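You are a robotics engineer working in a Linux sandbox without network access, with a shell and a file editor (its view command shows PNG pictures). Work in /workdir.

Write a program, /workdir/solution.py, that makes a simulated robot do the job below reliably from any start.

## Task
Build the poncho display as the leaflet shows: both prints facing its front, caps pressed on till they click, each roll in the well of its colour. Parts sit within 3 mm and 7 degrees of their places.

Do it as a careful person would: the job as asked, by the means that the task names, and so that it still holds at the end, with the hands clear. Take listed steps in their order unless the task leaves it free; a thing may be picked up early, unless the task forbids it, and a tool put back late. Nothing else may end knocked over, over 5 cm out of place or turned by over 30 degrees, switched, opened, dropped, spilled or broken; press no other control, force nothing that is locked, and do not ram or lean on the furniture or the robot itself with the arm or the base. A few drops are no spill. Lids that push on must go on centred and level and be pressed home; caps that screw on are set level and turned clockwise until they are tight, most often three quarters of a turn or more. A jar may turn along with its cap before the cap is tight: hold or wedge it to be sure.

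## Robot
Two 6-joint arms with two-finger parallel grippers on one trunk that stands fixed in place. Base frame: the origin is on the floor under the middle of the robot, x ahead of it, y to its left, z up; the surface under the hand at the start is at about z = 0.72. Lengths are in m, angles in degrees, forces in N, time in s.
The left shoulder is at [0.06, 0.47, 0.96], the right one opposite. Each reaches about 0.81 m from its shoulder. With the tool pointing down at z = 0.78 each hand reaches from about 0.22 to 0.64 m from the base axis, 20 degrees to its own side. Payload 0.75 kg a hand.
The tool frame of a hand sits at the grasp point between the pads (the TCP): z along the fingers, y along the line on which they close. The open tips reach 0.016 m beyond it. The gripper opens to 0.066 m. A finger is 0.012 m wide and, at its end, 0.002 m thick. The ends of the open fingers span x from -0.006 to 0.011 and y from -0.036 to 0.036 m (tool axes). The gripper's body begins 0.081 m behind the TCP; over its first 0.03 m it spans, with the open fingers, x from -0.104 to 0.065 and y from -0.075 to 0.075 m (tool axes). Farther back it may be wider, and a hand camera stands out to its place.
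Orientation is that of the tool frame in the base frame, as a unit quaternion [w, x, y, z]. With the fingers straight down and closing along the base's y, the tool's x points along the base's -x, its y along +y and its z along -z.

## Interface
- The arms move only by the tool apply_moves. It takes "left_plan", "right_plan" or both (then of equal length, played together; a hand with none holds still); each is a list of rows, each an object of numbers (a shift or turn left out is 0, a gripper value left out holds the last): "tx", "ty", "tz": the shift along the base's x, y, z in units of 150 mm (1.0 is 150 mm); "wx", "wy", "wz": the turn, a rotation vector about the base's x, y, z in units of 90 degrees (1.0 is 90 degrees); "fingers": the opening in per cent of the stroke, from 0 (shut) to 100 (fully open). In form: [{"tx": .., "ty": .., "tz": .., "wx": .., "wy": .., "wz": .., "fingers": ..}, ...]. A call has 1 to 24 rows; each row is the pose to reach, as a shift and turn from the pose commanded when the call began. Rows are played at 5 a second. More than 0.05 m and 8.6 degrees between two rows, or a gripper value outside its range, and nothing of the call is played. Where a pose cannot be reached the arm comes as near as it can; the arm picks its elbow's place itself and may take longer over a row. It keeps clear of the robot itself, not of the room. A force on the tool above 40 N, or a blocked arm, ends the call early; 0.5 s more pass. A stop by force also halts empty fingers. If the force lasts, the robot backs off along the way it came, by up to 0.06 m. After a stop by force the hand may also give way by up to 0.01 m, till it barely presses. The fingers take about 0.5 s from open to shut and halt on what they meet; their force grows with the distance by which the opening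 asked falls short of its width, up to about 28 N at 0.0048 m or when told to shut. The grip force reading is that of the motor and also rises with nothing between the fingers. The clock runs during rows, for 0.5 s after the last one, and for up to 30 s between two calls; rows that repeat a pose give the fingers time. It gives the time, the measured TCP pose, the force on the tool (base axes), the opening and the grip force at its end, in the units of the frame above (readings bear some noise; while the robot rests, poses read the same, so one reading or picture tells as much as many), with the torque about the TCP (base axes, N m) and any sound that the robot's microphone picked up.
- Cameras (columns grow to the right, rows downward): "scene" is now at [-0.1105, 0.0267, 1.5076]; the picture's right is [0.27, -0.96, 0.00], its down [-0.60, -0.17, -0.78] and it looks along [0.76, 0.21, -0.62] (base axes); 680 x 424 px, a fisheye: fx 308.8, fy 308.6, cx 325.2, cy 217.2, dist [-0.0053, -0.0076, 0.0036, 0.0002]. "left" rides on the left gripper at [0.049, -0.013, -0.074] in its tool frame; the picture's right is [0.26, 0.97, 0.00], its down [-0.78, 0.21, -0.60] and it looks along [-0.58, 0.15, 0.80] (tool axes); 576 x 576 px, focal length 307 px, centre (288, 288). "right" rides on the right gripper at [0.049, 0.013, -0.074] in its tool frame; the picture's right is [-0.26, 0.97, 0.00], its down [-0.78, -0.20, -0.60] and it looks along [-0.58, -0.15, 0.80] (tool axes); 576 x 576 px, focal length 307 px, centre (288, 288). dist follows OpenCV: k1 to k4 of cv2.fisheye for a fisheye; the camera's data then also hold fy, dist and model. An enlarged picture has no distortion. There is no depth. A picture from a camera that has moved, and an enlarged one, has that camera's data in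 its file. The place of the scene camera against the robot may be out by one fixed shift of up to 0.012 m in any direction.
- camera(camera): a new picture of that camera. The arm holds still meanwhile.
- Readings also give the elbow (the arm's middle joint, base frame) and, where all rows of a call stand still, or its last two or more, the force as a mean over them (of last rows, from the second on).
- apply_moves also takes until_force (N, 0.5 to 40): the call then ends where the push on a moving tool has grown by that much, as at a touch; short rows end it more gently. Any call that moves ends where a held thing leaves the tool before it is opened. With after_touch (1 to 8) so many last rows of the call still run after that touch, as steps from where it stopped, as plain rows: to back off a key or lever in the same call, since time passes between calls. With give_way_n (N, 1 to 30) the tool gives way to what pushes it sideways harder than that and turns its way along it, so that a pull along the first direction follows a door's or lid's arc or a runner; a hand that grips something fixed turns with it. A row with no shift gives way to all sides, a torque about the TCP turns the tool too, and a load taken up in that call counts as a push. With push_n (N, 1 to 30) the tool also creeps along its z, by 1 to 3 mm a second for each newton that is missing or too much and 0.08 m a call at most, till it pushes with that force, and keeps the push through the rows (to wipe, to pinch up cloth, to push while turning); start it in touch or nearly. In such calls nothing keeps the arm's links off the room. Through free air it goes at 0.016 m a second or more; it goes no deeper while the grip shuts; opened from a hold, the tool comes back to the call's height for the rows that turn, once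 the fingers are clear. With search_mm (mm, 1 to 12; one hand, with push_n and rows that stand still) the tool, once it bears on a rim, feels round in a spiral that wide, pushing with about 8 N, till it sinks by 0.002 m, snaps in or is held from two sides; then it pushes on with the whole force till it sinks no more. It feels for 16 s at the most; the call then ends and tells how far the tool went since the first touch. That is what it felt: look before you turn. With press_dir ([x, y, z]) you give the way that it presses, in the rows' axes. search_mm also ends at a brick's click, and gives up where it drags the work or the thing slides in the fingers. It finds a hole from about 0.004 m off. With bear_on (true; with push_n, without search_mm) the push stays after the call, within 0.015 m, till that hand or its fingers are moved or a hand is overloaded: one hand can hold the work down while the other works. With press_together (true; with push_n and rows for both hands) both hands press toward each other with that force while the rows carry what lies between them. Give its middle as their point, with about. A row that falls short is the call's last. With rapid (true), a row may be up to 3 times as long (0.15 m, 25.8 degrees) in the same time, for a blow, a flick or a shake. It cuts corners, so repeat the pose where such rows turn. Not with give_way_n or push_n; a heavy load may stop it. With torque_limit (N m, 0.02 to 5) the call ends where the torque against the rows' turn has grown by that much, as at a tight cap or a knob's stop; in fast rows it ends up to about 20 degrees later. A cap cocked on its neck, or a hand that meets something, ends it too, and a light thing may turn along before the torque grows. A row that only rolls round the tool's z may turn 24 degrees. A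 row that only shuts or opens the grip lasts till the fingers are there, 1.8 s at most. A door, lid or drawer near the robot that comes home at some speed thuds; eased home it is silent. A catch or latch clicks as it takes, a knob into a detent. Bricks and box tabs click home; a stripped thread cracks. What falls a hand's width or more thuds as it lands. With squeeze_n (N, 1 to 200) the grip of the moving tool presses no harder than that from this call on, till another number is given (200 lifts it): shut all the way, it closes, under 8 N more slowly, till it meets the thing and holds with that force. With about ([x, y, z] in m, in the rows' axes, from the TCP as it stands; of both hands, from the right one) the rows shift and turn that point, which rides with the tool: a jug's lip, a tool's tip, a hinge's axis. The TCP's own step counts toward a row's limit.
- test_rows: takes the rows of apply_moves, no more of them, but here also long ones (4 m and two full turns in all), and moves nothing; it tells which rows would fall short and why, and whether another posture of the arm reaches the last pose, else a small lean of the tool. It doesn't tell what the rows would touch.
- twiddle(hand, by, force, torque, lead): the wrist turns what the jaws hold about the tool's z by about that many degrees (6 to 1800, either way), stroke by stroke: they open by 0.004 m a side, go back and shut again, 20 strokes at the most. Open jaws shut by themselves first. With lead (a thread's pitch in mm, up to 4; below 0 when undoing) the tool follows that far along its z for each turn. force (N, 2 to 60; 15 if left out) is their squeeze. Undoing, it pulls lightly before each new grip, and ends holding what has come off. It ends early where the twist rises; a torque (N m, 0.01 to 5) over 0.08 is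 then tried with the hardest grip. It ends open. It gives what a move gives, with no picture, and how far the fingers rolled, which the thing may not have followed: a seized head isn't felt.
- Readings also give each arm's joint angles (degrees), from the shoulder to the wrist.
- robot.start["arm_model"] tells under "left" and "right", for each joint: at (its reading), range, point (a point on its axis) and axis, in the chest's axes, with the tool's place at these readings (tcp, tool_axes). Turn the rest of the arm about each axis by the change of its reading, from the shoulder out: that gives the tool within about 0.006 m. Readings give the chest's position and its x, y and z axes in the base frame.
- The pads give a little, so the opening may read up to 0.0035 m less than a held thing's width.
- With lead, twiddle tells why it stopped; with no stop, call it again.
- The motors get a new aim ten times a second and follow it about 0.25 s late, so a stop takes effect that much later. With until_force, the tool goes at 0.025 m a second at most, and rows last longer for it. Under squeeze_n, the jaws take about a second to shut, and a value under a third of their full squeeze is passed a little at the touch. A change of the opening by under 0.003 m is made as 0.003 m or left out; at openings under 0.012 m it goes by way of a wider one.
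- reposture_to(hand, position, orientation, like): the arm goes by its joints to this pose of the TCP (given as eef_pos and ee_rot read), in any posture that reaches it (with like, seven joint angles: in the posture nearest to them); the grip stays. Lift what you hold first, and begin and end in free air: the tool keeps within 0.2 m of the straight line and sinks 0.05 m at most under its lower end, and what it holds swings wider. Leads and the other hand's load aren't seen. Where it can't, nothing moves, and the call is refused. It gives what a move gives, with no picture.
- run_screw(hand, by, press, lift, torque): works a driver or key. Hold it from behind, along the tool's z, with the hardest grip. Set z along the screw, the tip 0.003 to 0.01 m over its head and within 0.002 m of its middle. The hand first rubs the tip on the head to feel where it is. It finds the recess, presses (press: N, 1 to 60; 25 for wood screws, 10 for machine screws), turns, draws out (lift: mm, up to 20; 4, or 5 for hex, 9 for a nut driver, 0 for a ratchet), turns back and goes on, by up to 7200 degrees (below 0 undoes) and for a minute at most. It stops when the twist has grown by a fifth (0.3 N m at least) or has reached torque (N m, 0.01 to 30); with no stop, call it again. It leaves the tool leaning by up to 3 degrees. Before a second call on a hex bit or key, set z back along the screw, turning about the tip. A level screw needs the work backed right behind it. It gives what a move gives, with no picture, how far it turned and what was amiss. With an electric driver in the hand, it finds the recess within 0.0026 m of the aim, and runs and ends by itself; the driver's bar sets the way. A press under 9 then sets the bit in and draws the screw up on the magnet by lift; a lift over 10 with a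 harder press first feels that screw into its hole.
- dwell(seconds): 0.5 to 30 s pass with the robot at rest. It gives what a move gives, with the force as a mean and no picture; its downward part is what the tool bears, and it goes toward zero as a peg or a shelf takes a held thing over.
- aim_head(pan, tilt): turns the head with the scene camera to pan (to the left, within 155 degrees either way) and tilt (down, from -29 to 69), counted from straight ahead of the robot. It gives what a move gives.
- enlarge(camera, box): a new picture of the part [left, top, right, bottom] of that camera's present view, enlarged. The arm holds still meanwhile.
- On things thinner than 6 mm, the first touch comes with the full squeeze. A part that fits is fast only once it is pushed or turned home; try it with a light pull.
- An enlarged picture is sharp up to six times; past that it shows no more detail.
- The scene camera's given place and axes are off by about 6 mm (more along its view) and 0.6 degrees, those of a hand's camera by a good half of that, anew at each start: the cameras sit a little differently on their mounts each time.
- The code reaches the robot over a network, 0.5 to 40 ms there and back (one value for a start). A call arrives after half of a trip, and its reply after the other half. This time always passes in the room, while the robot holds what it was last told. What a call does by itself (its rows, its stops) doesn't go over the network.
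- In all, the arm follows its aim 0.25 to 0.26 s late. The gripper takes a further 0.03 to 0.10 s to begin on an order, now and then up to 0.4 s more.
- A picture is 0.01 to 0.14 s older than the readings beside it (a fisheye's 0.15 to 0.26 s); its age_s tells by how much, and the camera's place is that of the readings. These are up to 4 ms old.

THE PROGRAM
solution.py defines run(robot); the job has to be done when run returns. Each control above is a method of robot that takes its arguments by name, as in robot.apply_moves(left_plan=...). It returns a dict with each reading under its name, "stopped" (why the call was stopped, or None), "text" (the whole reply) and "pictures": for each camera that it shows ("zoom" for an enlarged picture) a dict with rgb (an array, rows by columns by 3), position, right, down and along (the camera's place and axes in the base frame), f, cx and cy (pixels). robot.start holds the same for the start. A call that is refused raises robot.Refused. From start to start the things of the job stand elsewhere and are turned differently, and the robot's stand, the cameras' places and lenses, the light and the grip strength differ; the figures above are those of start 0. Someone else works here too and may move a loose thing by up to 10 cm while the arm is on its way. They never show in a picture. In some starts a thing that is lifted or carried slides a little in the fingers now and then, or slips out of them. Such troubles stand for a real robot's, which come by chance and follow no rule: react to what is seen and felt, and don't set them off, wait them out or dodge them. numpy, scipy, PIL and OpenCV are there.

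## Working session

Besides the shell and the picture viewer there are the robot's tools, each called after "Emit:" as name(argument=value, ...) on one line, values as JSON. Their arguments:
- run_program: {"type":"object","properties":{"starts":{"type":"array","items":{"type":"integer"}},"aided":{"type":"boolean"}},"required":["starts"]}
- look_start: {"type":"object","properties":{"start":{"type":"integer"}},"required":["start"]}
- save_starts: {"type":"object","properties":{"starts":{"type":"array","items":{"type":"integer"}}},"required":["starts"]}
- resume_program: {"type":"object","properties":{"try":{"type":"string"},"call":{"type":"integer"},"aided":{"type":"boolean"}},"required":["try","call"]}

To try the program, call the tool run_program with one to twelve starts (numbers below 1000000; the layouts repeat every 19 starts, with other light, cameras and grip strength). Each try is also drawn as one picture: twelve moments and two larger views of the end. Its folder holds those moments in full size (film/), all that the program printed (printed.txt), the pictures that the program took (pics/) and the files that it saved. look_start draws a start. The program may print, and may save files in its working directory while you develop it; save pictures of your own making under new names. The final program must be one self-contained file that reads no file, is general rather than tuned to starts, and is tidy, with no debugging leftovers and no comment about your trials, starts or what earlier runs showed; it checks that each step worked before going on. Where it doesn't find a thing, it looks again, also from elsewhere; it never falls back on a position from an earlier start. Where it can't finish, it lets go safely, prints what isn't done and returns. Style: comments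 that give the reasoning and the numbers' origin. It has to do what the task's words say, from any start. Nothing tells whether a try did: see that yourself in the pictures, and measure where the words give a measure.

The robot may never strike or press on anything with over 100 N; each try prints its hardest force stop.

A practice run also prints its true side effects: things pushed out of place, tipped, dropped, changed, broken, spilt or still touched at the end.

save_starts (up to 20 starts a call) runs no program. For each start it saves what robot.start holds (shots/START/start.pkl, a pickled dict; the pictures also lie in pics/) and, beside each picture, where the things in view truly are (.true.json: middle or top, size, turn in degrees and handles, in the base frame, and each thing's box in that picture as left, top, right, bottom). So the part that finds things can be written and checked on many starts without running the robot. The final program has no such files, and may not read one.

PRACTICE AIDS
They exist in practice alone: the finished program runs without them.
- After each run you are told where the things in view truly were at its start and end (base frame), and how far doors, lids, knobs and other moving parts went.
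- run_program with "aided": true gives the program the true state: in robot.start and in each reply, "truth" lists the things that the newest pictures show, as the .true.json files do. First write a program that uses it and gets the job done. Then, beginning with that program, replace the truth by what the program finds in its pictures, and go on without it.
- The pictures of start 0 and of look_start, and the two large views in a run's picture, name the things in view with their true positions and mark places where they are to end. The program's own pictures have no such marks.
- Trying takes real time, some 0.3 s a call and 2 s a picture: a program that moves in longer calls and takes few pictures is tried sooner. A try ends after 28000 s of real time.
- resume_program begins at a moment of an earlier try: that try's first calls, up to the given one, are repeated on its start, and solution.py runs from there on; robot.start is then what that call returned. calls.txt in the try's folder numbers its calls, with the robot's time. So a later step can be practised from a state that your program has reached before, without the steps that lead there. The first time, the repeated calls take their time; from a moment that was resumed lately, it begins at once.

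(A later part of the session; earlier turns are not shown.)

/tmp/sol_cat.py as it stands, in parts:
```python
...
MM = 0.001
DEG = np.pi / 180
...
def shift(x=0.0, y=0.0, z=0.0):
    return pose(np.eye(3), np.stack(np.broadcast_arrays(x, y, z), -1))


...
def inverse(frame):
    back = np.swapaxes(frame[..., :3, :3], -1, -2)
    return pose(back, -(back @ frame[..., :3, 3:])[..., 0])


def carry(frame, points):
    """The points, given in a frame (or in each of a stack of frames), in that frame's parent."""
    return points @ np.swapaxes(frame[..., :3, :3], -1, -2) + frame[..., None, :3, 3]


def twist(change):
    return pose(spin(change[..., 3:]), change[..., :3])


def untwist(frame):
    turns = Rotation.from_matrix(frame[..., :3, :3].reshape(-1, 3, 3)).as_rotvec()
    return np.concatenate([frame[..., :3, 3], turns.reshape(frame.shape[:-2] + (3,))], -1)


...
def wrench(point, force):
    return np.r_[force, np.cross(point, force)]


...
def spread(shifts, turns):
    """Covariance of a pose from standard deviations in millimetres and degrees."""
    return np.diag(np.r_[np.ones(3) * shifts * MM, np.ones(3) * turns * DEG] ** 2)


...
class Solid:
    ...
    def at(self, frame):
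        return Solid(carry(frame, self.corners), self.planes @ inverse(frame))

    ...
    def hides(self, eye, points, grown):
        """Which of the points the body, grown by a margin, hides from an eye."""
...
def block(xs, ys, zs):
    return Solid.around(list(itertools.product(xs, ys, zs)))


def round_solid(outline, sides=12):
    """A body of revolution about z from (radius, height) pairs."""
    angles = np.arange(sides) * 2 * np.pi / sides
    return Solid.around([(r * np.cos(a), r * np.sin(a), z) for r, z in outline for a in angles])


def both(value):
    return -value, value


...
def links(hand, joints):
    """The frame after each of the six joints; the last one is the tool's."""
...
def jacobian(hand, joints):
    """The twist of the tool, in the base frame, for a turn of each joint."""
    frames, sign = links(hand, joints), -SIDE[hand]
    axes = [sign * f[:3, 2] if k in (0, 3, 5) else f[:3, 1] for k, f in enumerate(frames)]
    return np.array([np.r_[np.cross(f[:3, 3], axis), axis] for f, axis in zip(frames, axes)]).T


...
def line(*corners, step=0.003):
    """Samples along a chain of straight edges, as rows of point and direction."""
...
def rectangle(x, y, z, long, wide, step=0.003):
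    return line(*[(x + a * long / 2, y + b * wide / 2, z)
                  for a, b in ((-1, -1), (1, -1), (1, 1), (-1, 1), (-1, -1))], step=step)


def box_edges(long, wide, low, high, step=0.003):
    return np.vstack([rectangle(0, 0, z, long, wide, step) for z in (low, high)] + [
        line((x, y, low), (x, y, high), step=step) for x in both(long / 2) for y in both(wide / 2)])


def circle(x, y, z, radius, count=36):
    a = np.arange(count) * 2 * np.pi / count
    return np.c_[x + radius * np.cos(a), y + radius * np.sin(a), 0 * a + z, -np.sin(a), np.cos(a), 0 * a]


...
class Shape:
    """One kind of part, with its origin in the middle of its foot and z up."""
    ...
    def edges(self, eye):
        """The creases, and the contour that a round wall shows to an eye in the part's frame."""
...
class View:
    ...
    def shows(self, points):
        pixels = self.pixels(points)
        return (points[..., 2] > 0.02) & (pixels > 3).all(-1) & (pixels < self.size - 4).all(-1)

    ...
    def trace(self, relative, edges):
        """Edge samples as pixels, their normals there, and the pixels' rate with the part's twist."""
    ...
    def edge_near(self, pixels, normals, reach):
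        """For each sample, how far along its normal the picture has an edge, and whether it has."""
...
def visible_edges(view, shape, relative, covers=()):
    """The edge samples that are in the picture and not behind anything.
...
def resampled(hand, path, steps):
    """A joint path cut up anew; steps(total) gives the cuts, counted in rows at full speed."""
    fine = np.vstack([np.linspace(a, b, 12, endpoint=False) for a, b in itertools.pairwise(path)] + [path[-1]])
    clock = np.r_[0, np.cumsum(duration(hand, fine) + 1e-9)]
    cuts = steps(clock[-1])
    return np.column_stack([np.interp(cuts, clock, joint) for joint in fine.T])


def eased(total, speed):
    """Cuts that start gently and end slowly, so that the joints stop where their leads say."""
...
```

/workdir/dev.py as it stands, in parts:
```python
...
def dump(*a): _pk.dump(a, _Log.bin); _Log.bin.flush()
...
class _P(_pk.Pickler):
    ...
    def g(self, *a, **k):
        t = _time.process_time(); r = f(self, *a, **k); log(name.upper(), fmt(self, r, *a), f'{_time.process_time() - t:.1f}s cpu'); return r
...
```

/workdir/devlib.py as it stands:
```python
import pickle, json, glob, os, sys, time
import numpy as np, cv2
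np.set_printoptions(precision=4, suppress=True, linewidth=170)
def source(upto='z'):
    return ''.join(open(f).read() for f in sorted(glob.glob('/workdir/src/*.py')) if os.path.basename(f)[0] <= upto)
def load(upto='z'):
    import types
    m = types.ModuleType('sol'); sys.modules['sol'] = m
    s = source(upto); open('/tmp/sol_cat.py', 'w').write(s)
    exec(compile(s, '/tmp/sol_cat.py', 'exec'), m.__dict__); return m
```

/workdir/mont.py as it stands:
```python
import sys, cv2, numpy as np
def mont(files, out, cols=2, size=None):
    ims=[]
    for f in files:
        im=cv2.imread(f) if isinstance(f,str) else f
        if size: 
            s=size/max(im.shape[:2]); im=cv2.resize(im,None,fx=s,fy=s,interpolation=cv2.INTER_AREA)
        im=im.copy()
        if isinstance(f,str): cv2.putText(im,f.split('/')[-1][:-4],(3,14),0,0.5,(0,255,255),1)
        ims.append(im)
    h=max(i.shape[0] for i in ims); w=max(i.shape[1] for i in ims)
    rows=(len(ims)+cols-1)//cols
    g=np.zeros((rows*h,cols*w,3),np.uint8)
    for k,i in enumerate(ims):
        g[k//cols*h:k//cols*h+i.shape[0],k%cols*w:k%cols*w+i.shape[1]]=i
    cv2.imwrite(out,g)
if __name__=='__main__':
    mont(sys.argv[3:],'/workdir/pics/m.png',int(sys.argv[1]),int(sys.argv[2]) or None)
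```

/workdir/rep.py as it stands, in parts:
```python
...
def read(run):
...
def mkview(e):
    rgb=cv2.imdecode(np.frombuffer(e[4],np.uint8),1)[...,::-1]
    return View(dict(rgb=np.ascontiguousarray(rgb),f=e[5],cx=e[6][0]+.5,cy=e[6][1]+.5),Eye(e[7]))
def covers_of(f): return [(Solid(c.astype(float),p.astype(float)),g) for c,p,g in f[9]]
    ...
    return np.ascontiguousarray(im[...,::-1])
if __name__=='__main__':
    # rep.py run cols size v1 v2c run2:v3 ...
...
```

View /workdir/pics/m.png

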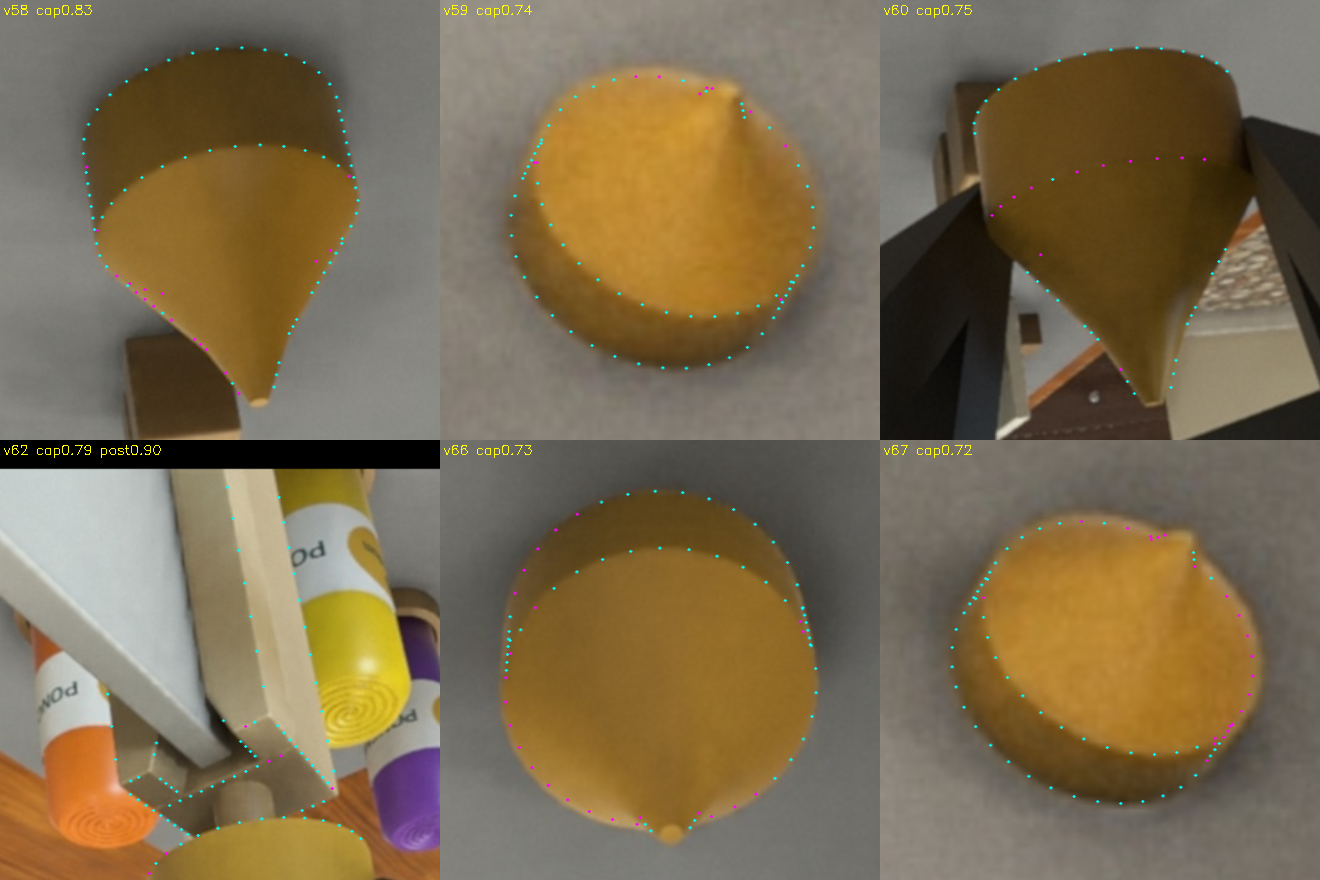

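```bash
cd /workdir; cat > t7.py <<'E'
from rep import *
def geofit(make,p0,views,reaches=(8,6,4,3,2,2,2),sig=2.):
    p=np.array(p0,float); n=len(p); rels=[r for v,r,e,D,c in views]
    for reach in reaches:
        N=n+6*len(views); H=np.zeros((N,N)); H[:n,:n]=np.eye(n)/sig**2; g=np.zeros(N); sh=make(p); stats=[]
        for k,(v,_,exp,D,cov) in enumerate(views):
            sl=slice(n+6*k,n+6*k+6); P=np.linalg.inv(D); H[sl,sl]+=P; g[sl]-=P@untwist(inverse(exp)@rels[k])
            rel=rels[k]; eye=inverse(rel)[:3,3]; E=sh.edges(eye); ok=v.shows(carry(rel,E[:,:3]))
            for s in sh.solids: ok&=~s.hides(eye,E[:,:3],-.0002)
            for s,m in cov: ok&=~s.hides(np.zeros(3),carry(rel,E[:,:3]),m)
            if ok.sum()<10: continue
            px,nr,rates=v.trace(rel,E[ok]); miss,f=v.edge_near(px,nr,reach); J=np.zeros((ok.sum(),N)); J[:,sl]=(nr[:,None]@rates)[:,0]
            for a in range(n):
                q=p.copy(); q[a]+=1e-5; E2=make(q,True).edges(eye)
                if len(E2)==len(E): J[:,a]=((v.trace(rel,E2[ok])[0]-px)*nr).sum(1)/1e-5
            w=f/(1+(miss/(reach/2.5))**2)/.5**2*.4; H+=J.T@(J*w[:,None]); g+=J.T@(w*miss); stats.append((round(f.mean(),2),round(np.median(np.abs(miss[f])),2)))
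        x=np.linalg.solve(H,g); p+=x[:n]; rels=[r@twist(x[n+6*k:n+6*k+6]) for k,r in enumerate(rels)]
    print(p.round(2),'sd',np.sqrt(np.diag(np.linalg.inv(H))[:n]).round(2),[(float(a),float(b)) for a,b in stats]); return make(p),rels
def pics(shape,views,rels,size=330,focus=None):
    out=[]
    for (v,_,_,_,cov),rel in zip(views,rels):
        E=visible_edges(v,shape,rel,cov); V={0:None}
        p=v.trace(rel,E if focus is None else E[focus(E)])[0]; r=np.ptp(p,axis=0).max()*.62+8; c=(p.min(0)+p.max(0))/2; k=size/(2*r)
        A=np.array([[k,0,(.5-c[0]+r)*k-.5],[0,k,(.5-c[1]+r)*k-.5]]); im=cv2.warpAffine(v.rgb,A,(size,size),flags=cv2.INTER_CUBIC)
        p,n,_=v.trace(rel,E); miss,ok=v.edge_near(p,n,2); ok&=np.abs(miss)<1.3
        for (x,y),o in zip(p@A[:,:2].T+A[:,2],ok): cv2.circle(im,(int(x*16),int(y*16)),12,(0,255,255) if o else (255,0,255),-1,cv2.LINE_AA,4)
        out.append(np.ascontiguousarray(im[...,::-1]))
    return out
def gather(run,name,nos,D):
    V,F,M=read(run); out=[]
    for no in nos:
        f=[f for f in F if f[1]==no and f[2]==name][-1]; v=mkview(V[no]); out.append((v,f[6],f[4],D,covers_of(f)))
    return out
if __name__=='__main__':
    def cap(p,fast=False):
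        R0,R,h,r1,z1,r2,z2,r3,H=p*MM; o=((R0,0),(R,h),(r1,z1),(r2,z2),(r3,H))
        return Shape([] if fast else [round_solid(o[:2],24),round_solid([(.011,.012),(.001,.033)])],np.vstack([circle(0,0,0,R0),circle(0,0,h,R),circle(0,0,H,r3,8)]),None,outline=o)
    stand=spread((3,3,.7),(.3,.3,1)); held=spread((1.5,1.5,1.5),(2,2,1))
    views=gather('013_start2','cap',[58,59,66,67,15,16],stand)+gather('013_start5','cap',[59,60,67],stand)+gather('013_start2','cap',[60,62,68],held)+gather('013_start5','cap',[61,69,71],held)
    sh,rels=geofit(cap,[15,15,12,7.3,22,3.8,27,1.2,34],views)
    for (v,_,e,_,_),r in zip(views,rels): print((untwist(inverse(e)@r)*[1e3,1e3,1e3,57,57,57]).round(1))
    mont(pics(sh,views,rels)[:4]+pics(sh,views,rels)[8:12],'/workdir/pics/m.png',4)
E
python3 t7.py
```

```text
[15.47 15.43 12.    7.52 22.5   4.98 26.02  0.96 34.03] sd [0.03 0.03 0.06 1.12 1.49 0.24 0.43 0.03 0.08] [(0.91, 0.3), (0.89, 0.14), (0.94, 0.28), (0.9, 0.09), (0.87, 0.11), (0.87, 0.13), (0.94, 0.36), (1.0, 0.14), (0.95, 0.22), (0.8, 0.32), (0.84, 0.15), (0.77, 0.15), (0.88, 0.37), (0.96, 0.31), (0.82, 0.25)]
[ 0.5 -0.9 -0.   0.1 -0.2 -0. ]
[-1.2  1.9 -0.1  0.   0.1  0. ]
[ 0.8  0.8  0.   0.1 -0.2  0. ]
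[-0.5 -1.5  0.2 -0.1  0.  -0. ]
[ 0.8 -0.6  0.  -0.   0.  -0. ]
[ 0.6 -0.4 -0.1  0.   0.  -0. ]
[ 1.1  1.   0.4 -0.1  0.   0. ]
[-0.7 -1.8  0.1 -0.   0.   0. ]
[-0.3  2.9  1.2 -0.2 -0.4  0. ]
[ 0.1  0.6 -0.4 -1.2  0.1 -0. ]
[-0.2  2.1 -1.   0.6  0.1 -0. ]
[-0.6  0.6 -1.1  0.2 -0.5 -0. ]
[ 0.3 -0.7 -1.2  0.2  0.3 -0. ]
[ 0.4 -1.8 -1.1 -1.4 -1.3  0. ]
[ 1.4 -1.5 -2.2  0.4  0.3 -0. ]
```

View /workdir/pics/m.png

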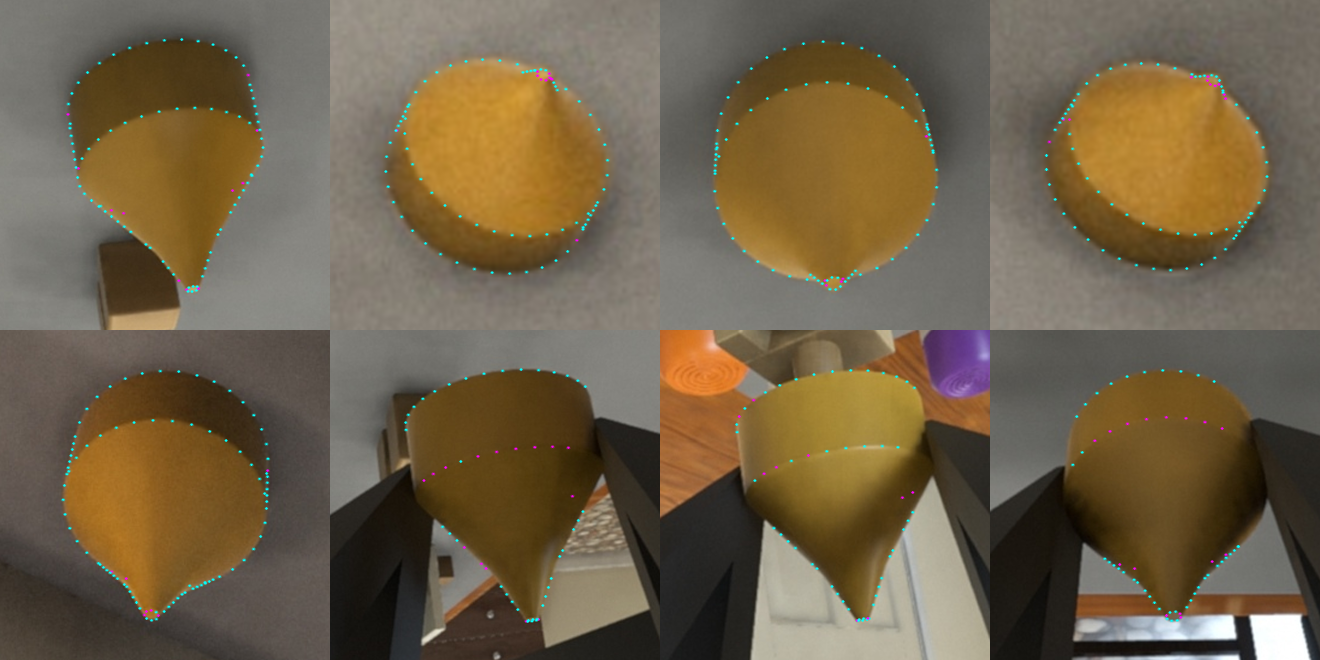

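```bash
cd /workdir; cat > t8.py <<'E'
from t7 import *
def auto(runs,name,D,cond,maxn=10):
    out=[]
    for run in runs:
        V,F,M=read(run); last={}
        for f in F:
            if name in f[2]: last[(f[1],f[2])]=f
        fs=[f for f in last.values() if cond(f,V[f[1]])]
        fs=fs[::len(fs)//maxn+1]
        out+=[(mkview(V[f[1]]),f[6],f[4],D,covers_of(f)) for f in fs]
    print(name,len(out)); return out
runs=['013_start2','013_start5']
D=spread((2,2,1.5),(.7,.7,1.5))
def post(p,fast=False):
    hx,hy,lip,flare,fh,back,px,ph,pr,pb,pc,H=p*MM
    rows=[circle(px,0,H+ph,pr,12),circle(px,0,H,pb,16),rectangle(0,0,0,2*hx,2*hy,.0031),
        line(*[(x,y,H) for x,y in((hx,flare),(hx,hy),(-hx,hy),(-hx,-hy),(hx,-hy),(hx,-flare))],step=.00137),line((back,-hy,H),(back,hy,H),step=.00137)]
    rows+=[line((x,y,0),(x,y,H),step=.00513) for x in both(hx) for y in both(hy)]
    for s in(-1,1): rows+=[line((hx,s*lip,.02),(hx,s*lip,H-fh),step=.00513),line((hx,s*lip,H-fh),(hx,s*flare,H),(back,s*flare,H),step=.00137)]
    sh=Shape([] if fast else [block(both(hx),both(hy),(0,H)),round_solid([(pb,H),(pb,H+pc),(pr,H+ph)]).at(shift(px))],np.vstack(rows),None)
    peg=Shape([],np.zeros((0,6)),None,outline=((pb,H),(pb,H+pc),(pr,H+ph)))
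    cre=sh.creases
    sh.edges=lambda eye: np.vstack([cre,peg.edges(eye-(px,0,0))+(px,0,0,0,0,0)])
    return sh
views=auto(runs+['013_start18'],'post',D,lambda f,v: f[7]>.7 and len(f[8])>70,14)
sh,rels=geofit(post,[11,11,3.15,6,7,3,-2.5,9,2.8,4,6.5,158],views)
top=[k for k,((v,*_,cov),r) in enumerate(zip(views,rels)) if (visible_edges(v,sh,r,cov)[:,2]>.159).sum()>8]
top.sort(key=lambda k:np.linalg.norm(carry(rels[k],np.array([[0,0,.16]])))/views[k][0].focal)
out=pics(sh,[views[k] for k in top[:4]],[rels[k] for k in top[:4]],focus=lambda E:E[:,2]>.15)
def roll(p,fast=False):
    R,Rl,z1,z2,f,H=p*MM; o=[(R,0)]+[(R-f+f*np.cos(a),H-f+f*np.sin(a)) for a in np.radians(np.arange(0,91,9))]
    return Shape([] if fast else [round_solid(o[:2]+o[-1:],24)],np.vstack([circle(0,0,z,Rl) for z in(z1,z2)]),None,outline=o)
views=auto(runs,'roll',spread((2,2,1),(.7,.7,1.5)),lambda f,v: f[7]>.6 and len(f[8])>70,16)
sh,rels=geofit(roll,[19,19,40,70,4.5,95],views); k=[i for i in range(len(views)) if np.linalg.norm(rels[i][:3,3])<.3][:4]
out+=pics(sh,[views[i] for i in k],[rels[i] for i in k])
mont(out,'/workdir/pics/m.png',4)
def pl(p,fast=False):
    L,T,H=p*MM; return Shape([] if fast else [block(both(L/2),both(T/2),(0,H))],box_edges(L,T,0,H,.00317),None)
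geofit(pl,[272,5,136],auto(runs,'sign',D,lambda f,v: f[7]>.6 and len(f[8])>70,12))
geofit(pl,[200,5,40],auto(runs,'strip',D,lambda f,v: f[7]>.6 and len(f[8])>50,12))
def plinth(p,fast=False):
    L,W,t,sw,sl,sv,so,sy,sx,r,wv,pitch=p*MM
    return Shape([] if fast else [block(both(L/2),both(W/2),(-t,0))],np.vstack([box_edges(L,W,-t,0,.00613),rectangle(0,sv,0,sl,sw,.00513)]+[circle(pitch*(k-2.5),wv,0,r,28) for k in range(6)]+[rectangle(x,sy,0,so,so,.00213) for x in both(sx)]),None)
geofit(plinth,[330,144,28,5.8,202,-58,22.8,50,140,24.4,-12,50],auto(runs,'plinth',spread(1,.3),lambda f,v: f[7]>.8 and len(f[8])>200,8))
E
python3 t8.py | cut -c1-260
```

```text
post 34
[ 10.92  10.97   3.13   5.98   6.78   3.12  -2.     9.33   2.61   3.93   7.54 157.7 ] sd [0.02 0.01 0.01 0.03 0.16 0.04 0.04 0.05 0.05 0.03 0.16 0.34] [(0.93, 0.1), (0.91, 0.09), (0.9, 0.22), (0.89, 0.14), (0.93, 0.24), (0.94, 0.2), (0.91, 0.3), (0.92, 0.12), 
roll 29
[19.03 19.26 41.1  71.21  6.83 96.31] sd [0.02 0.02 0.25 0.24 0.11 0.23] [(0.93, 0.22), (0.87, 0.18), (0.98, 0.45), (0.98, 0.32), (0.96, 0.26), (0.89, 0.37), (0.98, 0.28), (0.82, 0.47), (0.96, 0.33), (0.97, 0.54), (0.97, 0.39), (0.98, 0.43), (0.95, 0.48), (0.9
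sign 18
[271.97   4.78 136.05] sd [0.26 0.02 0.23] [(0.97, 0.12), (1.0, 0.12), (0.97, 0.08), (0.96, 0.13), (0.96, 0.13), (0.99, 0.44), (1.0, 0.17), (0.99, 0.05), (0.96, 0.07), (1.0, 0.09), (0.97, 0.07), (0.99, 0.08), (0.95, 0.24), (0.98, 0.08), (0.95, 0.29), (0.96, 0.
strip 17
[199.99   4.96  39.53] sd [0.14 0.03 0.3 ] [(1.0, 0.1), (1.0, 0.12), (0.97, 0.07), (0.95, 0.06), (1.0, 0.04), (1.0, 0.05), (1.0, 0.07), (1.0, 0.1), (0.99, 0.14), (1.0, 0.09), (1.0, 0.12), (0.98, 0.09), (1.0, 0.22), (1.0, 0.08), (1.0, 0.21), (1.0, 0.14), (1.0, 
plinth 13
[329.98 144.12  27.49   5.84 202.05 -57.95  22.68  50.06 140.1   24.41 -11.95  50.05] sd [0.14 0.09 0.06 0.04 0.22 0.04 0.05 0.05 0.07 0.02 0.03 0.02] [(1.0, 0.16), (0.99, 0.14), (1.0, 0.16), (1.0, 0.2), (1.0, 0.18), (0.99, 0.18), (1.0, 0.19), (1.0, 0.15), (0.
```

View /workdir/pics/m.png

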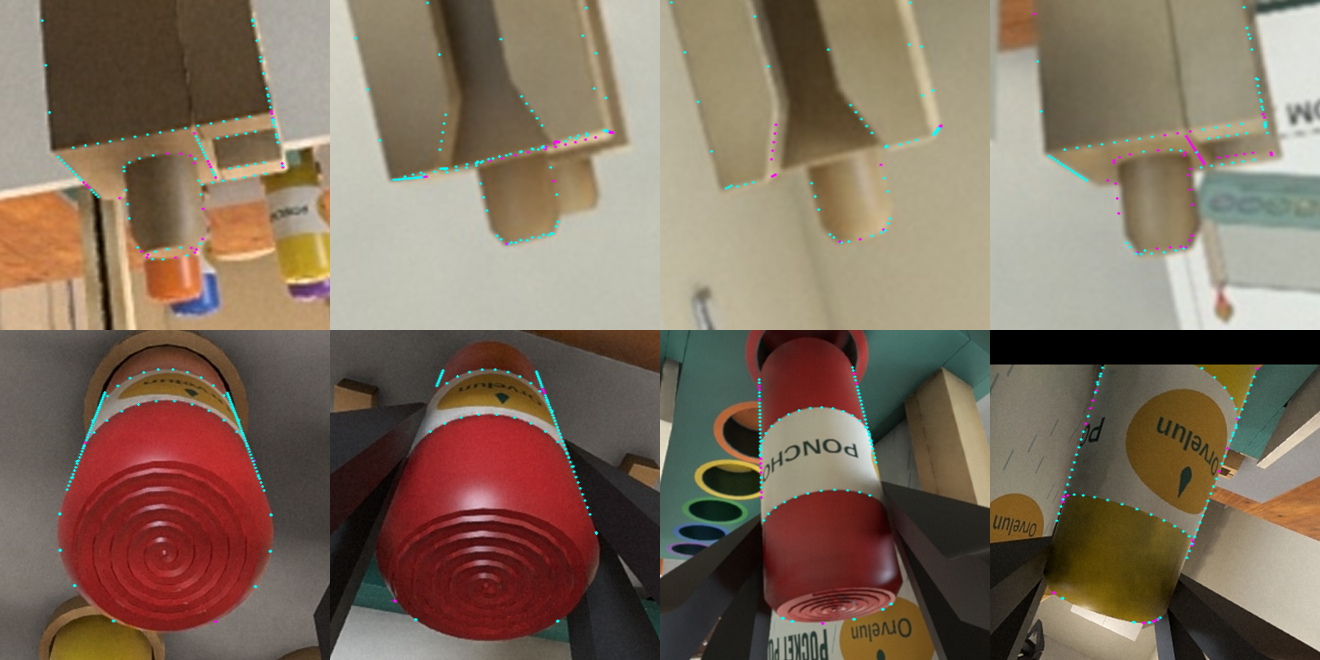

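```bash
cd /workdir; grep -n "heard" runs/013_start2/dev.txt | cut -c1-200; awk '/STEP 7/,0' runs/013_start2/dev.txt | grep -v "stops so far: [0-9]*'\] None" | grep "STEP\|LEG\|HEIGHT\|LEFT\|text\|TROUBLE\|PLINTH" | uniq | cut -c1-150 | head -80
```

```text
258:[185   310s]    text: apply_moves ['heard: snap'] None
306:[214   361s]    text: apply_moves ['heard: snap'] None
[256   435s] STEP 7 plinth within reach []
[256   435s] PLINTH [0.43, 0.0] 88.57090324850412 -> [0.431, -0.0] 89.08254176117049
[256   435s] STEP 8 roll [0]
[256   435s] LEG red roll cost 4.2 left rest [x0 z62 lean0 head-1] -> [x0 z87 lean15 head0] 1.0s cpu
[273   464s] LEG red roll cost 0.1 right home [x0 z75 lean28 head120] 0.4s cpu
[287   497s] HEIGHT_OVER red roll -6.9 rel [-1.3 -0.9 -6.9 -0.   0.2 -0.1] 0.0s cpu
[288   498s] HEIGHT_OVER red roll 2.3 rel [ 0.3  0.3  2.2  0.1 -0.1 -0.4] 0.0s cpu
[292   502s] LEFT red roll [ 0.8 -0.1  1.8 -0.5 -0.3 -0. ]
[292   502s] STEP 9 roll [1]
[292   502s] LEG orange roll cost 8.0 left rest [x0 z62 leannan head-1] -> [x0 z87 lean15 head0 rolled] 0.7s cpu
[302   522s]    text: apply_moves ['stopped in row 1 (left hand): the held thing left the tool; the commanded pose is now the measured one'] 
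[302   522s] TROUBLE ile "solution.py", line 1620, in bring
[304   526s] STEP 10 roll [2]
[304   526s] LEG yellow roll cost 5.0 left home [x0 z87 lean64 head15] 0.3s cpu
[318   557s] HEIGHT_OVER yellow roll -13.9 rel [ -0.9   0.5 -14.6  -1.7  -1.1  -0.2] 0.0s cpu
[319   558s] HEIGHT_OVER yellow roll 5.4 rel [ 2.1  1.9  5.  -0.6 -0.9 -0.4] 0.0s cpu
[320   563s] HEIGHT_OVER yellow roll 2.6 rel [ 2.3  2.3  2.2 -0.5 -1.  -0.7] 0.0s cpu
[321   568s] HEIGHT_OVER yellow roll 2.6 rel [-0.   2.4  2.2 -0.3 -1.  -0.6] 0.0s cpu
[325   571s] LEFT yellow roll [ 0.9  0.9  1.8 -0.2  0.6  0.1]
[325   571s] STEP 11 roll [3]
[325   571s] LEG green roll cost 1.3 left home [x-0 z75 lean40 head45] 0.3s cpu
[340   608s] HEIGHT_OVER green roll -2.0 rel [-0.9  1.8 -2.6 -0.  -1.7 -0.3] 0.0s cpu
[341   610s] HEIGHT_OVER green roll 4.9 rel [-0.5  5.2  4.6  0.4 -0.8 -0.2] 0.0s cpu
[342   614s] HEIGHT_OVER green roll 3.0 rel [-1.7  3.4  2.5  0.3 -1.4 -0. ] 0.0s cpu
[343   619s] HEIGHT_OVER green roll 1.9 rel [-1.9  1.4  1.6  0.2 -1.  -0.2] 0.0s cpu
[347   622s] LEFT green roll [-0.6  0.4  2.1  0.  -0.1  0. ]
[347   622s] STEP 12 roll [4]
[347   622s] LEG blue roll cost 1.5 left home [x-0 z75 lean52 head-105] 0.3s cpu
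[361   651s] HEIGHT_OVER blue roll -0.5 rel [10.  -4.5 -1.  -1.3 -0.8 -0.1] 0.0s cpu
[366   660s] HEIGHT_OVER blue roll -10.6 rel [  2.2  -1.9 -11.2   0.2   1.6   0.4] 0.0s cpu
[367   662s] HEIGHT_OVER blue roll 1.6 rel [ 2.  -2.3  1.3 -0.4  0.7 -0.1] 0.0s cpu
[371   666s] LEFT blue roll [ 1.4 -0.6  1.1  0.7  0.1  0.1]
[371   666s] STEP 13 roll [5]
[371   666s] LEG purple roll cost 0.9 left home [x0 z87 lean40 head30] 0.3s cpu
[386   700s] HEIGHT_OVER purple roll -1.0 rel [-1.3  5.8 -1.3 -0.1 -0.8  0.7] 0.0s cpu
[391   710s] HEIGHT_OVER purple roll -0.8 rel [-1.4  6.  -1.1 -0.1 -0.9  0.9] 0.0s cpu
[396   719s] HEIGHT_OVER purple roll -0.7 rel [ 3.2  8.5 -1.3  1.4 -1.  -1.1] 0.0s cpu
[401   728s] HEIGHT_OVER purple roll -1.0 rel [ 0.9  7.4 -1.6  1.6 -1.  -0.7] 0.0s cpu
[406   738s] HEIGHT_OVER purple roll -0.8 rel [-2.7  7.3 -1.3  1.6 -0.5 -0.5] 0.0s cpu
[411   748s] HEIGHT_OVER purple roll -17.5 rel [  1.8   0.7 -17.8  -0.1  -0.8  -1.1] 0.0s cpu
[412   749s] HEIGHT_OVER purple roll 1.9 rel [ 1.   1.4  1.7  0.2 -0.7 -0.6] 0.0s cpu
[416   752s] LEFT purple roll [ 0.1 -0.8  1.3 -0.1  0.1  0. ]
```

```bash
cd /workdir; awk '/STEP 13/,0' runs/013_start2/dev.txt | grep -v "stops so far: [0-9]*'\] None" | uniq| cut -c1-170 | head -42
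```

```text
[371   666s] STEP 13 roll [5]
[371   666s] LEG purple roll cost 0.9 left home [x0 z87 lean40 head30] 0.3s cpu
[373   677s]    l move 11.1s to [0.369, 0.326, 0.855] err [-4.4 -1.5  3.2] dq [ 0.56 -1.45  1.16 -0.3  -0.71  0.58] w=58.1 F=[1.3, -1.6, 4.9]
[375   677s]    fit v132 l purple roll n=146 share=0.82 d=[-0.2 -1.2  0.1 -0.2 -0.1  1.3] 0.3s
[375   677s]    fit v133 s purple roll n=5 share=0.00 d=[0. 0. 0. 0. 0. 0.] 0.0s
[376   679s]    l move 2.6s to [0.397, 0.34, 0.816] err [ 1.9 -7.8  8.4] dq [ 0.39 -1.56 -0.21  0.53 -0.76 -0.29] w=58.1 F=[-6.0, 3.2, 4.8]
[377   680s] GRIP left 0 -> 38.3 0.0s cpu
[378   683s]    l move 2.1s to [0.4, 0.332, 0.855] err [ 1.8 -0.6  2.6] dq [-0.02 -0.29  0.02 -0.79 -0.07 -0.96] w=38.3 F=[0.8, -1.2, -9.2]
[380   683s]    fit v134 l purple roll n=124 share=0.79 d=[-3.8  6.5  1.5  4.9  2.1 -0.2] 0.4s
[380   683s]    fit v135 s purple roll n=0 share=0.00 d=[0. 0. 0. 0. 0. 0.] 0.0s
[382   692s]    l move 8.9s to [0.447, 0.125, 0.877] err [5.6 0.5 7. ] dq [-0.56  1.2  -3.22  0.46  2.76  0.13] w=38.3 F=[-9.1, 6.0, 1.9]
[383   694s]    l move 2.4s to [0.442, 0.134, 0.872] err [-0.1  2.1 -8.7] dq [-0.28  1.82 -1.29 -0.13  1.49 -0.1 ] w=38.3 F=[2.6, -2.7, -2.5]
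[385   694s]    fit v136 l purple roll n=124 share=0.81 d=[-0.2 -0.1 -0.1 -0.   0.2 -0. ] 0.1s
[385   694s]    fit v137 s purple roll n=25 share=0.80 d=[ 0.5  0.2 -0.5  0.   0.1 -0. ] 0.1s
[385   694s]    fit v137 s plinth n=80 share=0.89 d=[-0.4 -0.3 -0.  -0.  -0.  -0.1] 0.0s
[385   694s]    fit v136 l plinth n=94 share=0.81 d=[-0.2  0.5  0.3 -0.   0.  -0.1] 0.0s
[386   700s] HEIGHT_OVER purple roll -1.0 rel [-1.3  5.8 -1.3 -0.1 -0.8  0.7] 0.0s cpu
[387   701s]    l move 1.5s to [0.452, 0.121, 0.876] err [ 2.  -3.   3.4] dq [ 0.02  1.32 -2.82  0.4   2.16  1.82] w=38.3 F=[-10.9, 5.6, -1.4]
[388   704s]    l move 2.5s to [0.442, 0.134, 0.873] err [ -0.3   0.6 -10. ] dq [-0.14  1.9  -1.19  0.02  1.1  -0.02] w=38.3 F=[12.1, -6.4, -3.3]
[390   704s]    fit v138 l purple roll n=124 share=0.80 d=[ 0.2 -0.1  0.1 -0.  -0.2  0. ] 0.1s
[390   704s]    fit v139 s purple roll n=23 share=0.78 d=[ 0.3  0.5 -0.2 -0.   0.  -0. ] 0.1s
[390   704s]    fit v139 s plinth n=82 share=0.89 d=[-0.4 -0.3 -0.  -0.  -0.  -0.1] 0.0s
[390   704s]    fit v138 l plinth n=63 share=0.84 d=[-0.5  0.   0.1 -0.   0.1 -0.1] 0.0s
[391   710s] HEIGHT_OVER purple roll -0.8 rel [-1.4  6.  -1.1 -0.1 -0.9  0.9] 0.0s cpu
[392   711s]    l move 1.6s to [0.453, 0.121, 0.875] err [ 2.5 -3.4  5.2] dq [ 0.01  1.17 -2.88  0.46  2.16  1.73] w=38.2 F=[-5.7, 2.5, -0.9]
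[393   713s]    l move 1.9s to [0.456, 0.13, 0.872] err [ 3.  -1.7 -0.3] dq [-0.15  1.36 -2.12  0.64  1.22  0.08] w=38.2 F=[-1.4, 1.4, 2.6]
[395   713s]    fit v140 l purple roll n=122 share=0.83 d=[ 0.2 -0.1  0.1 -0.  -0.2  0. ] 0.1s
[395   713s]    fit v141 s purple roll n=52 share=0.79 d=[ 0.1  0.1 -0.   0.  -0.   0. ] 0.2s
[395   713s]    fit v141 s plinth n=82 share=0.91 d=[-0.4 -0.4  0.  -0.  -0.  -0.1] 0.0s
[395   713s]    fit v140 l plinth n=56 share=0.86 d=[-0.5  0.   0.2 -0.   0.  -0. ] 0.0s
[396   719s] HEIGHT_OVER purple roll -0.7 rel [ 3.2  8.5 -1.3  1.4 -1.  -1.1] 0.0s cpu
[397   720s]    l move 1.5s to [0.449, 0.118, 0.875] err [ 1.  -2.6  4. ] dq [-0.01  1.15 -2.51  0.54  2.24  1.66] w=38.0 F=[-8.6, 4.7, -1.4]
[398   722s]    l move 2.0s to [0.456, 0.13, 0.872] err [ 0.4 -1.7  1.7] dq [ 0.05  0.5  -1.07  0.35  0.8  -0.01] w=38.0 F=[-1.8, 1.2, 2.9]
[400   722s]    fit v142 l purple roll n=120 share=0.67 d=[-6.  -4.   0.8 -2.1  3.2 -0.4] 0.1s
[400   722s]    fit v143 s purple roll n=43 share=0.79 d=[ 0.4  0.4 -0.6 -0.5  0.6 -0.1] 0.1s
[400   722s]    fit v143 s plinth n=81 share=0.88 d=[-0.4 -0.2 -0.1 -0.1  0.  -0. ] 0.0s
[400   722s]    fit v142 l plinth n=58 share=0.79 d=[-0.3  0.4  0.2  0.1 -0.   0.1] 0.0s
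[401   728s] HEIGHT_OVER purple roll -1.0 rel [ 0.9  7.4 -1.6  1.6 -1.  -0.7] 0.0s cpu
[402   730s]    l move 1.5s to [0.45, 0.121, 0.875] err [ 1.2 -2.7  4.1] dq [ 0.03  1.21 -2.62  0.46  2.3   1.93] w=38.0 F=[-9.8, 5.9, -1.6]
[403   732s]    l move 2.3s to [0.452, 0.116, 0.872] err [ 2.  -2.1  4.8] dq [-0.13  0.61 -1.73  0.78  1.22  0.12] w=38.0 F=[3.0, -0.2, 3.6]
[405   732s]    fit v144 l purple roll n=113 share=0.69 d=[-4.6 -3.   0.7 -1.7  2.7 -0.3] 0.1s
[405   732s]    fit v145 s purple roll n=49 share=0.77 d=[ 0.2  0.  -0.5 -0.5  0.5 -0.1] 0.1s
```

```bash
cd /workdir; awk '/STEP 9/,/STEP 10/' runs/013_start2/dev.txt | cut -c1-170 | head -20; cat > t9.py <<'E'
from rep import *
import re
rows=[]
for run in ['013_start5','013_start2','013_start18','013_start1','013_start13','012_start5','012_start9','012_start13']:
    V,F,M=read(run); txt=open(glob.glob(f'/workdir/runs/{run}/dev.txt')[0]).read().split('\n')
    n=0; nstop=None
    for l in txt:
        if re.search(r'\] +[lr] move',l): n+=1
        if 'stopped in row' in l and nstop is None: nstop=n
    for i,m in enumerate(M):
        if nstop is not None and i>=nstop: break
        _,hand,q0,path,cmd,q,free,speed,w=m
        rs=resampled(hand,np.vstack([q0,path]),lambda t:eased(t,speed)); rs=np.vstack([q0,rs])
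        d=rs[-1]-rs[max(len(rs)-8,0)]
        rows.append((run,hand,q,cmd-q,d,free,w,speed,rs[-1]-q))
pickle.dump(rows,open('/tmp/rows.pkl','wb')); print(len(rows))
def grav(hand,q):
    L=links(hand,q); J=jacobian(hand,q); pts=[L[2][:3,3],L[4][:3,3],L[5][:3,3]]
    out=np.array([wrench(p,(0,0,-1))@J for p in pts]); out[0,2:]=0; out[1,3:]=0; return out
import matplotlib; matplotlib.use('Agg'); import matplotlib.pyplot as plt
fig,ax=plt.subplots(2,3,figsize=(15,9))
for j in range(6):
    a=ax.flat[j]
    for run,hand,q,lead,d,free,w,speed,miss in rows:
        if abs(d[j])<.4*DEG or np.abs(lead).max()>4*DEG: continue
        if not free and d[1]>0: continue
        G=grav(hand,q); x=(G[0]*.6+G[1]*.8+G[2]*.5)[j] if j not in(0,) else q[1]/DEG
        load='s' if .033<w<.04 else '^' if .003<w<.033 and abs(w-.026)>.002 else '.'
        a.plot(x,lead[j]/DEG,load,color={('left',1):'r',('left',-1):'m',('right',1):'g',('right',-1):'b'}[hand,int(np.sign(d[j]))],ms=4,alpha=.6)
    a.set_title(f'q{j+1}'); a.grid()
plt.tight_layout(); plt.savefig('/workdir/pics/m.png',dpi=85)
E
python3 t9.py
```

```text
[292   502s] STEP 9 roll [1]
[292   502s] LEG orange roll cost 8.0 left rest [x0 z62 leannan head-1] -> [x0 z87 lean15 head0 rolled] 0.7s cpu
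[293   509s]    r move 6.6s to [0.279, -0.411, 1.094] err [-3.6 -0.1  3.4] dq [ 0.35 -0.99  0.05 -0.16  0.31  0.31] w=57.8 F=[6.1, 1.9, 4.1]
[294   513s]    l move 4.0s to [0.485, 0.25, 0.841] err [-0.3  0.4  0.4] dq [ 0.02 -0.23  0.33 -0.11 -0.3  -0.23] w=57.8 F=[-11.7, 5.5, 2.0]
[296   513s]    fit v102 l orange roll n=128 share=0.87 d=[-0.4 -1.6  0.1 -0.2 -0.  -1.2] 0.5s
[296   513s]    fit v103 s orange roll n=120 share=0.85 d=[-0.4  0.2 -0.1  0.1  0.1 10.2] 0.2s
[297   516s]    l move 3.1s to [0.485, 0.248, 0.791] err [-0.9  0.2 -0.6] dq [-0.08 -0.01  0.17  0.32 -0.04 -0.34] w=57.8 F=[1.0, -0.8, 3.6]
[298   518s] GRIP left 0 -> 36.7 0.0s cpu
[299   520s]    l move 2.5s to [0.484, 0.248, 0.82] err [-2.3  0.2 -8.3] dq [ 0.05  0.92  0.13  0.18 -0.29  0.47] w=35.6 F=[7.5, -3.0, -6.9]
[301   520s]    fit v104 l orange roll n=66 share=0.73 d=[-3.1  1.  -6.2  1.6  6.4 -0. ] 0.4s
[301   520s]    fit v105 s orange roll n=56 share=0.86 d=[-1.3  0.2 -1.8  0.1  0.2 -0. ] 0.1s
[302   522s]    text: apply_moves ['stopped in row 1 (left hand): the held thing left the tool; the commanded pose is now the measured one'] 
[302   522s]    l move 2.2s to [0.247, -0.002, 0.822] err [235.  250.4  -9. ] dq [-42.97  -1.57   4.63   6.7    1.71 -36.86] w=0.0 F=[-1.9, 0.1, -0.2]
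[302   522s] TROUBLE ile "solution.py", line 1620, in bring
    seat = self.carry_to(part, leg.berth)
  File "solution.py", line 1584, in carry_to
    self.travel(arm, arm.joints_for(berth.lifted()[costs.argmin()] @ grip))
    ~~~~~~~~~~~^^^^^^^^^^^^^^^^^^^^^^^^^^^^^^^^^^^^^^^^^^^^^^^^^^^^^^^^^^^^
  File "solution.py", line 1467, in travel
    raise Trouble(f'on the way: {stopped}')
385Traceback (most recent call last):
  File "/workdir/t9.py", line 20, in <module>
    import matplotlib; matplotlib.use('Agg'); import matplotlib.pyplot as plt
    ^^^^^^^^^^^^^^^^^
ModuleNotFoundError: No module named 'matplotlib'
```

View /workdir/pics/m.png

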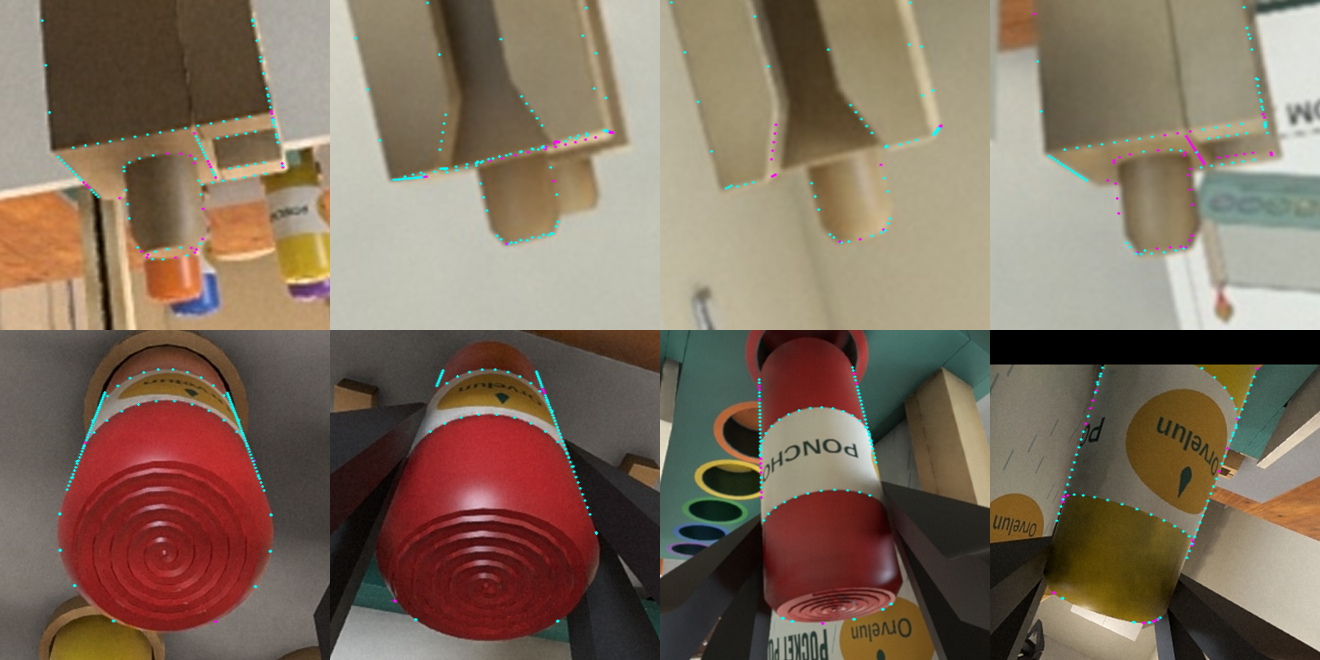

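```bash
cd /workdir; cat > plot.py <<'E'
import cv2, numpy as np
def scatter(pts,title,W=440,H=330):
    im=np.full((H,W,3),255,np.uint8); P=np.array([p[:2] for p in pts],float); lo,hi=P.min(0),P.max(0); hi=hi+(hi-lo)*.04+1e-9; lo=lo-(hi-lo)*.04
    f=lambda x,y:(int(35+(x-lo[0])/(hi[0]-lo[0])*(W-40)),int(H-20-(y-lo[1])/(hi[1]-lo[1])*(H-25)))
    for ax in (0,1):
        st=10**np.floor(np.log10((hi-lo)[ax]/3)); st*=(5 if (hi-lo)[ax]/st>20 else 2 if (hi-lo)[ax]/st>8 else 1)
        for t in np.arange(np.ceil(lo[ax]/st)*st,hi[ax],st):
            a,b=((t,lo[1]),(t,hi[1])) if ax==0 else ((lo[0],t),(hi[0],t)); cv2.line(im,f(*a),f(*b),(220,220,220))
            x,y=f(*a); cv2.putText(im,f'{t:.2g}',(x-10,y+14) if ax==0 else (1,y+4),0,.35,(0,0,0))
    for p in pts: cv2.circle(im,f(*p[:2]),p[3] if len(p)>3 else 2,p[2] if len(p)>2 else (0,0,0),1 if len(p)>3 and p[3]>2 else -1)
    cv2.putText(im,title,(40,14),0,.5,(0,0,0)); return im
E
python3 - <<'E'
s=open('/workdir/t9.py').read().split('import matplotlib')[0]
s+='''from plot import scatter
ims=[]
for j in range(6):
    pts=[]
    for run,hand,q,lead,d,free,w,speed,miss in rows:
        if abs(d[j])<.4*DEG or np.abs(lead).max()>4*DEG: continue
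        if not free and d[1]>0: continue
        G=grav(hand,q); x=(G[0]*.6+G[1]*.8+G[2]*.5)[j] if j not in(0,) else q[1]/DEG
        load=5 if .033<w<.04 else 3 if .003<w<.033 and abs(w-.026)>.002 else 2
        pts.append((x,lead[j]/DEG,{('left',1):(0,0,255),('left',-1):(255,0,255),('right',1):(0,150,0),('right',-1):(255,0,0)}[hand,int(np.sign(d[j]))],load))
    ims.append(scatter(pts,f'q{j+1}'))
mont(ims,'/workdir/pics/m.png',3)
'''
open('/workdir/t9.py','w').write(s)
E
python3 t9.py
```

```text
385
```

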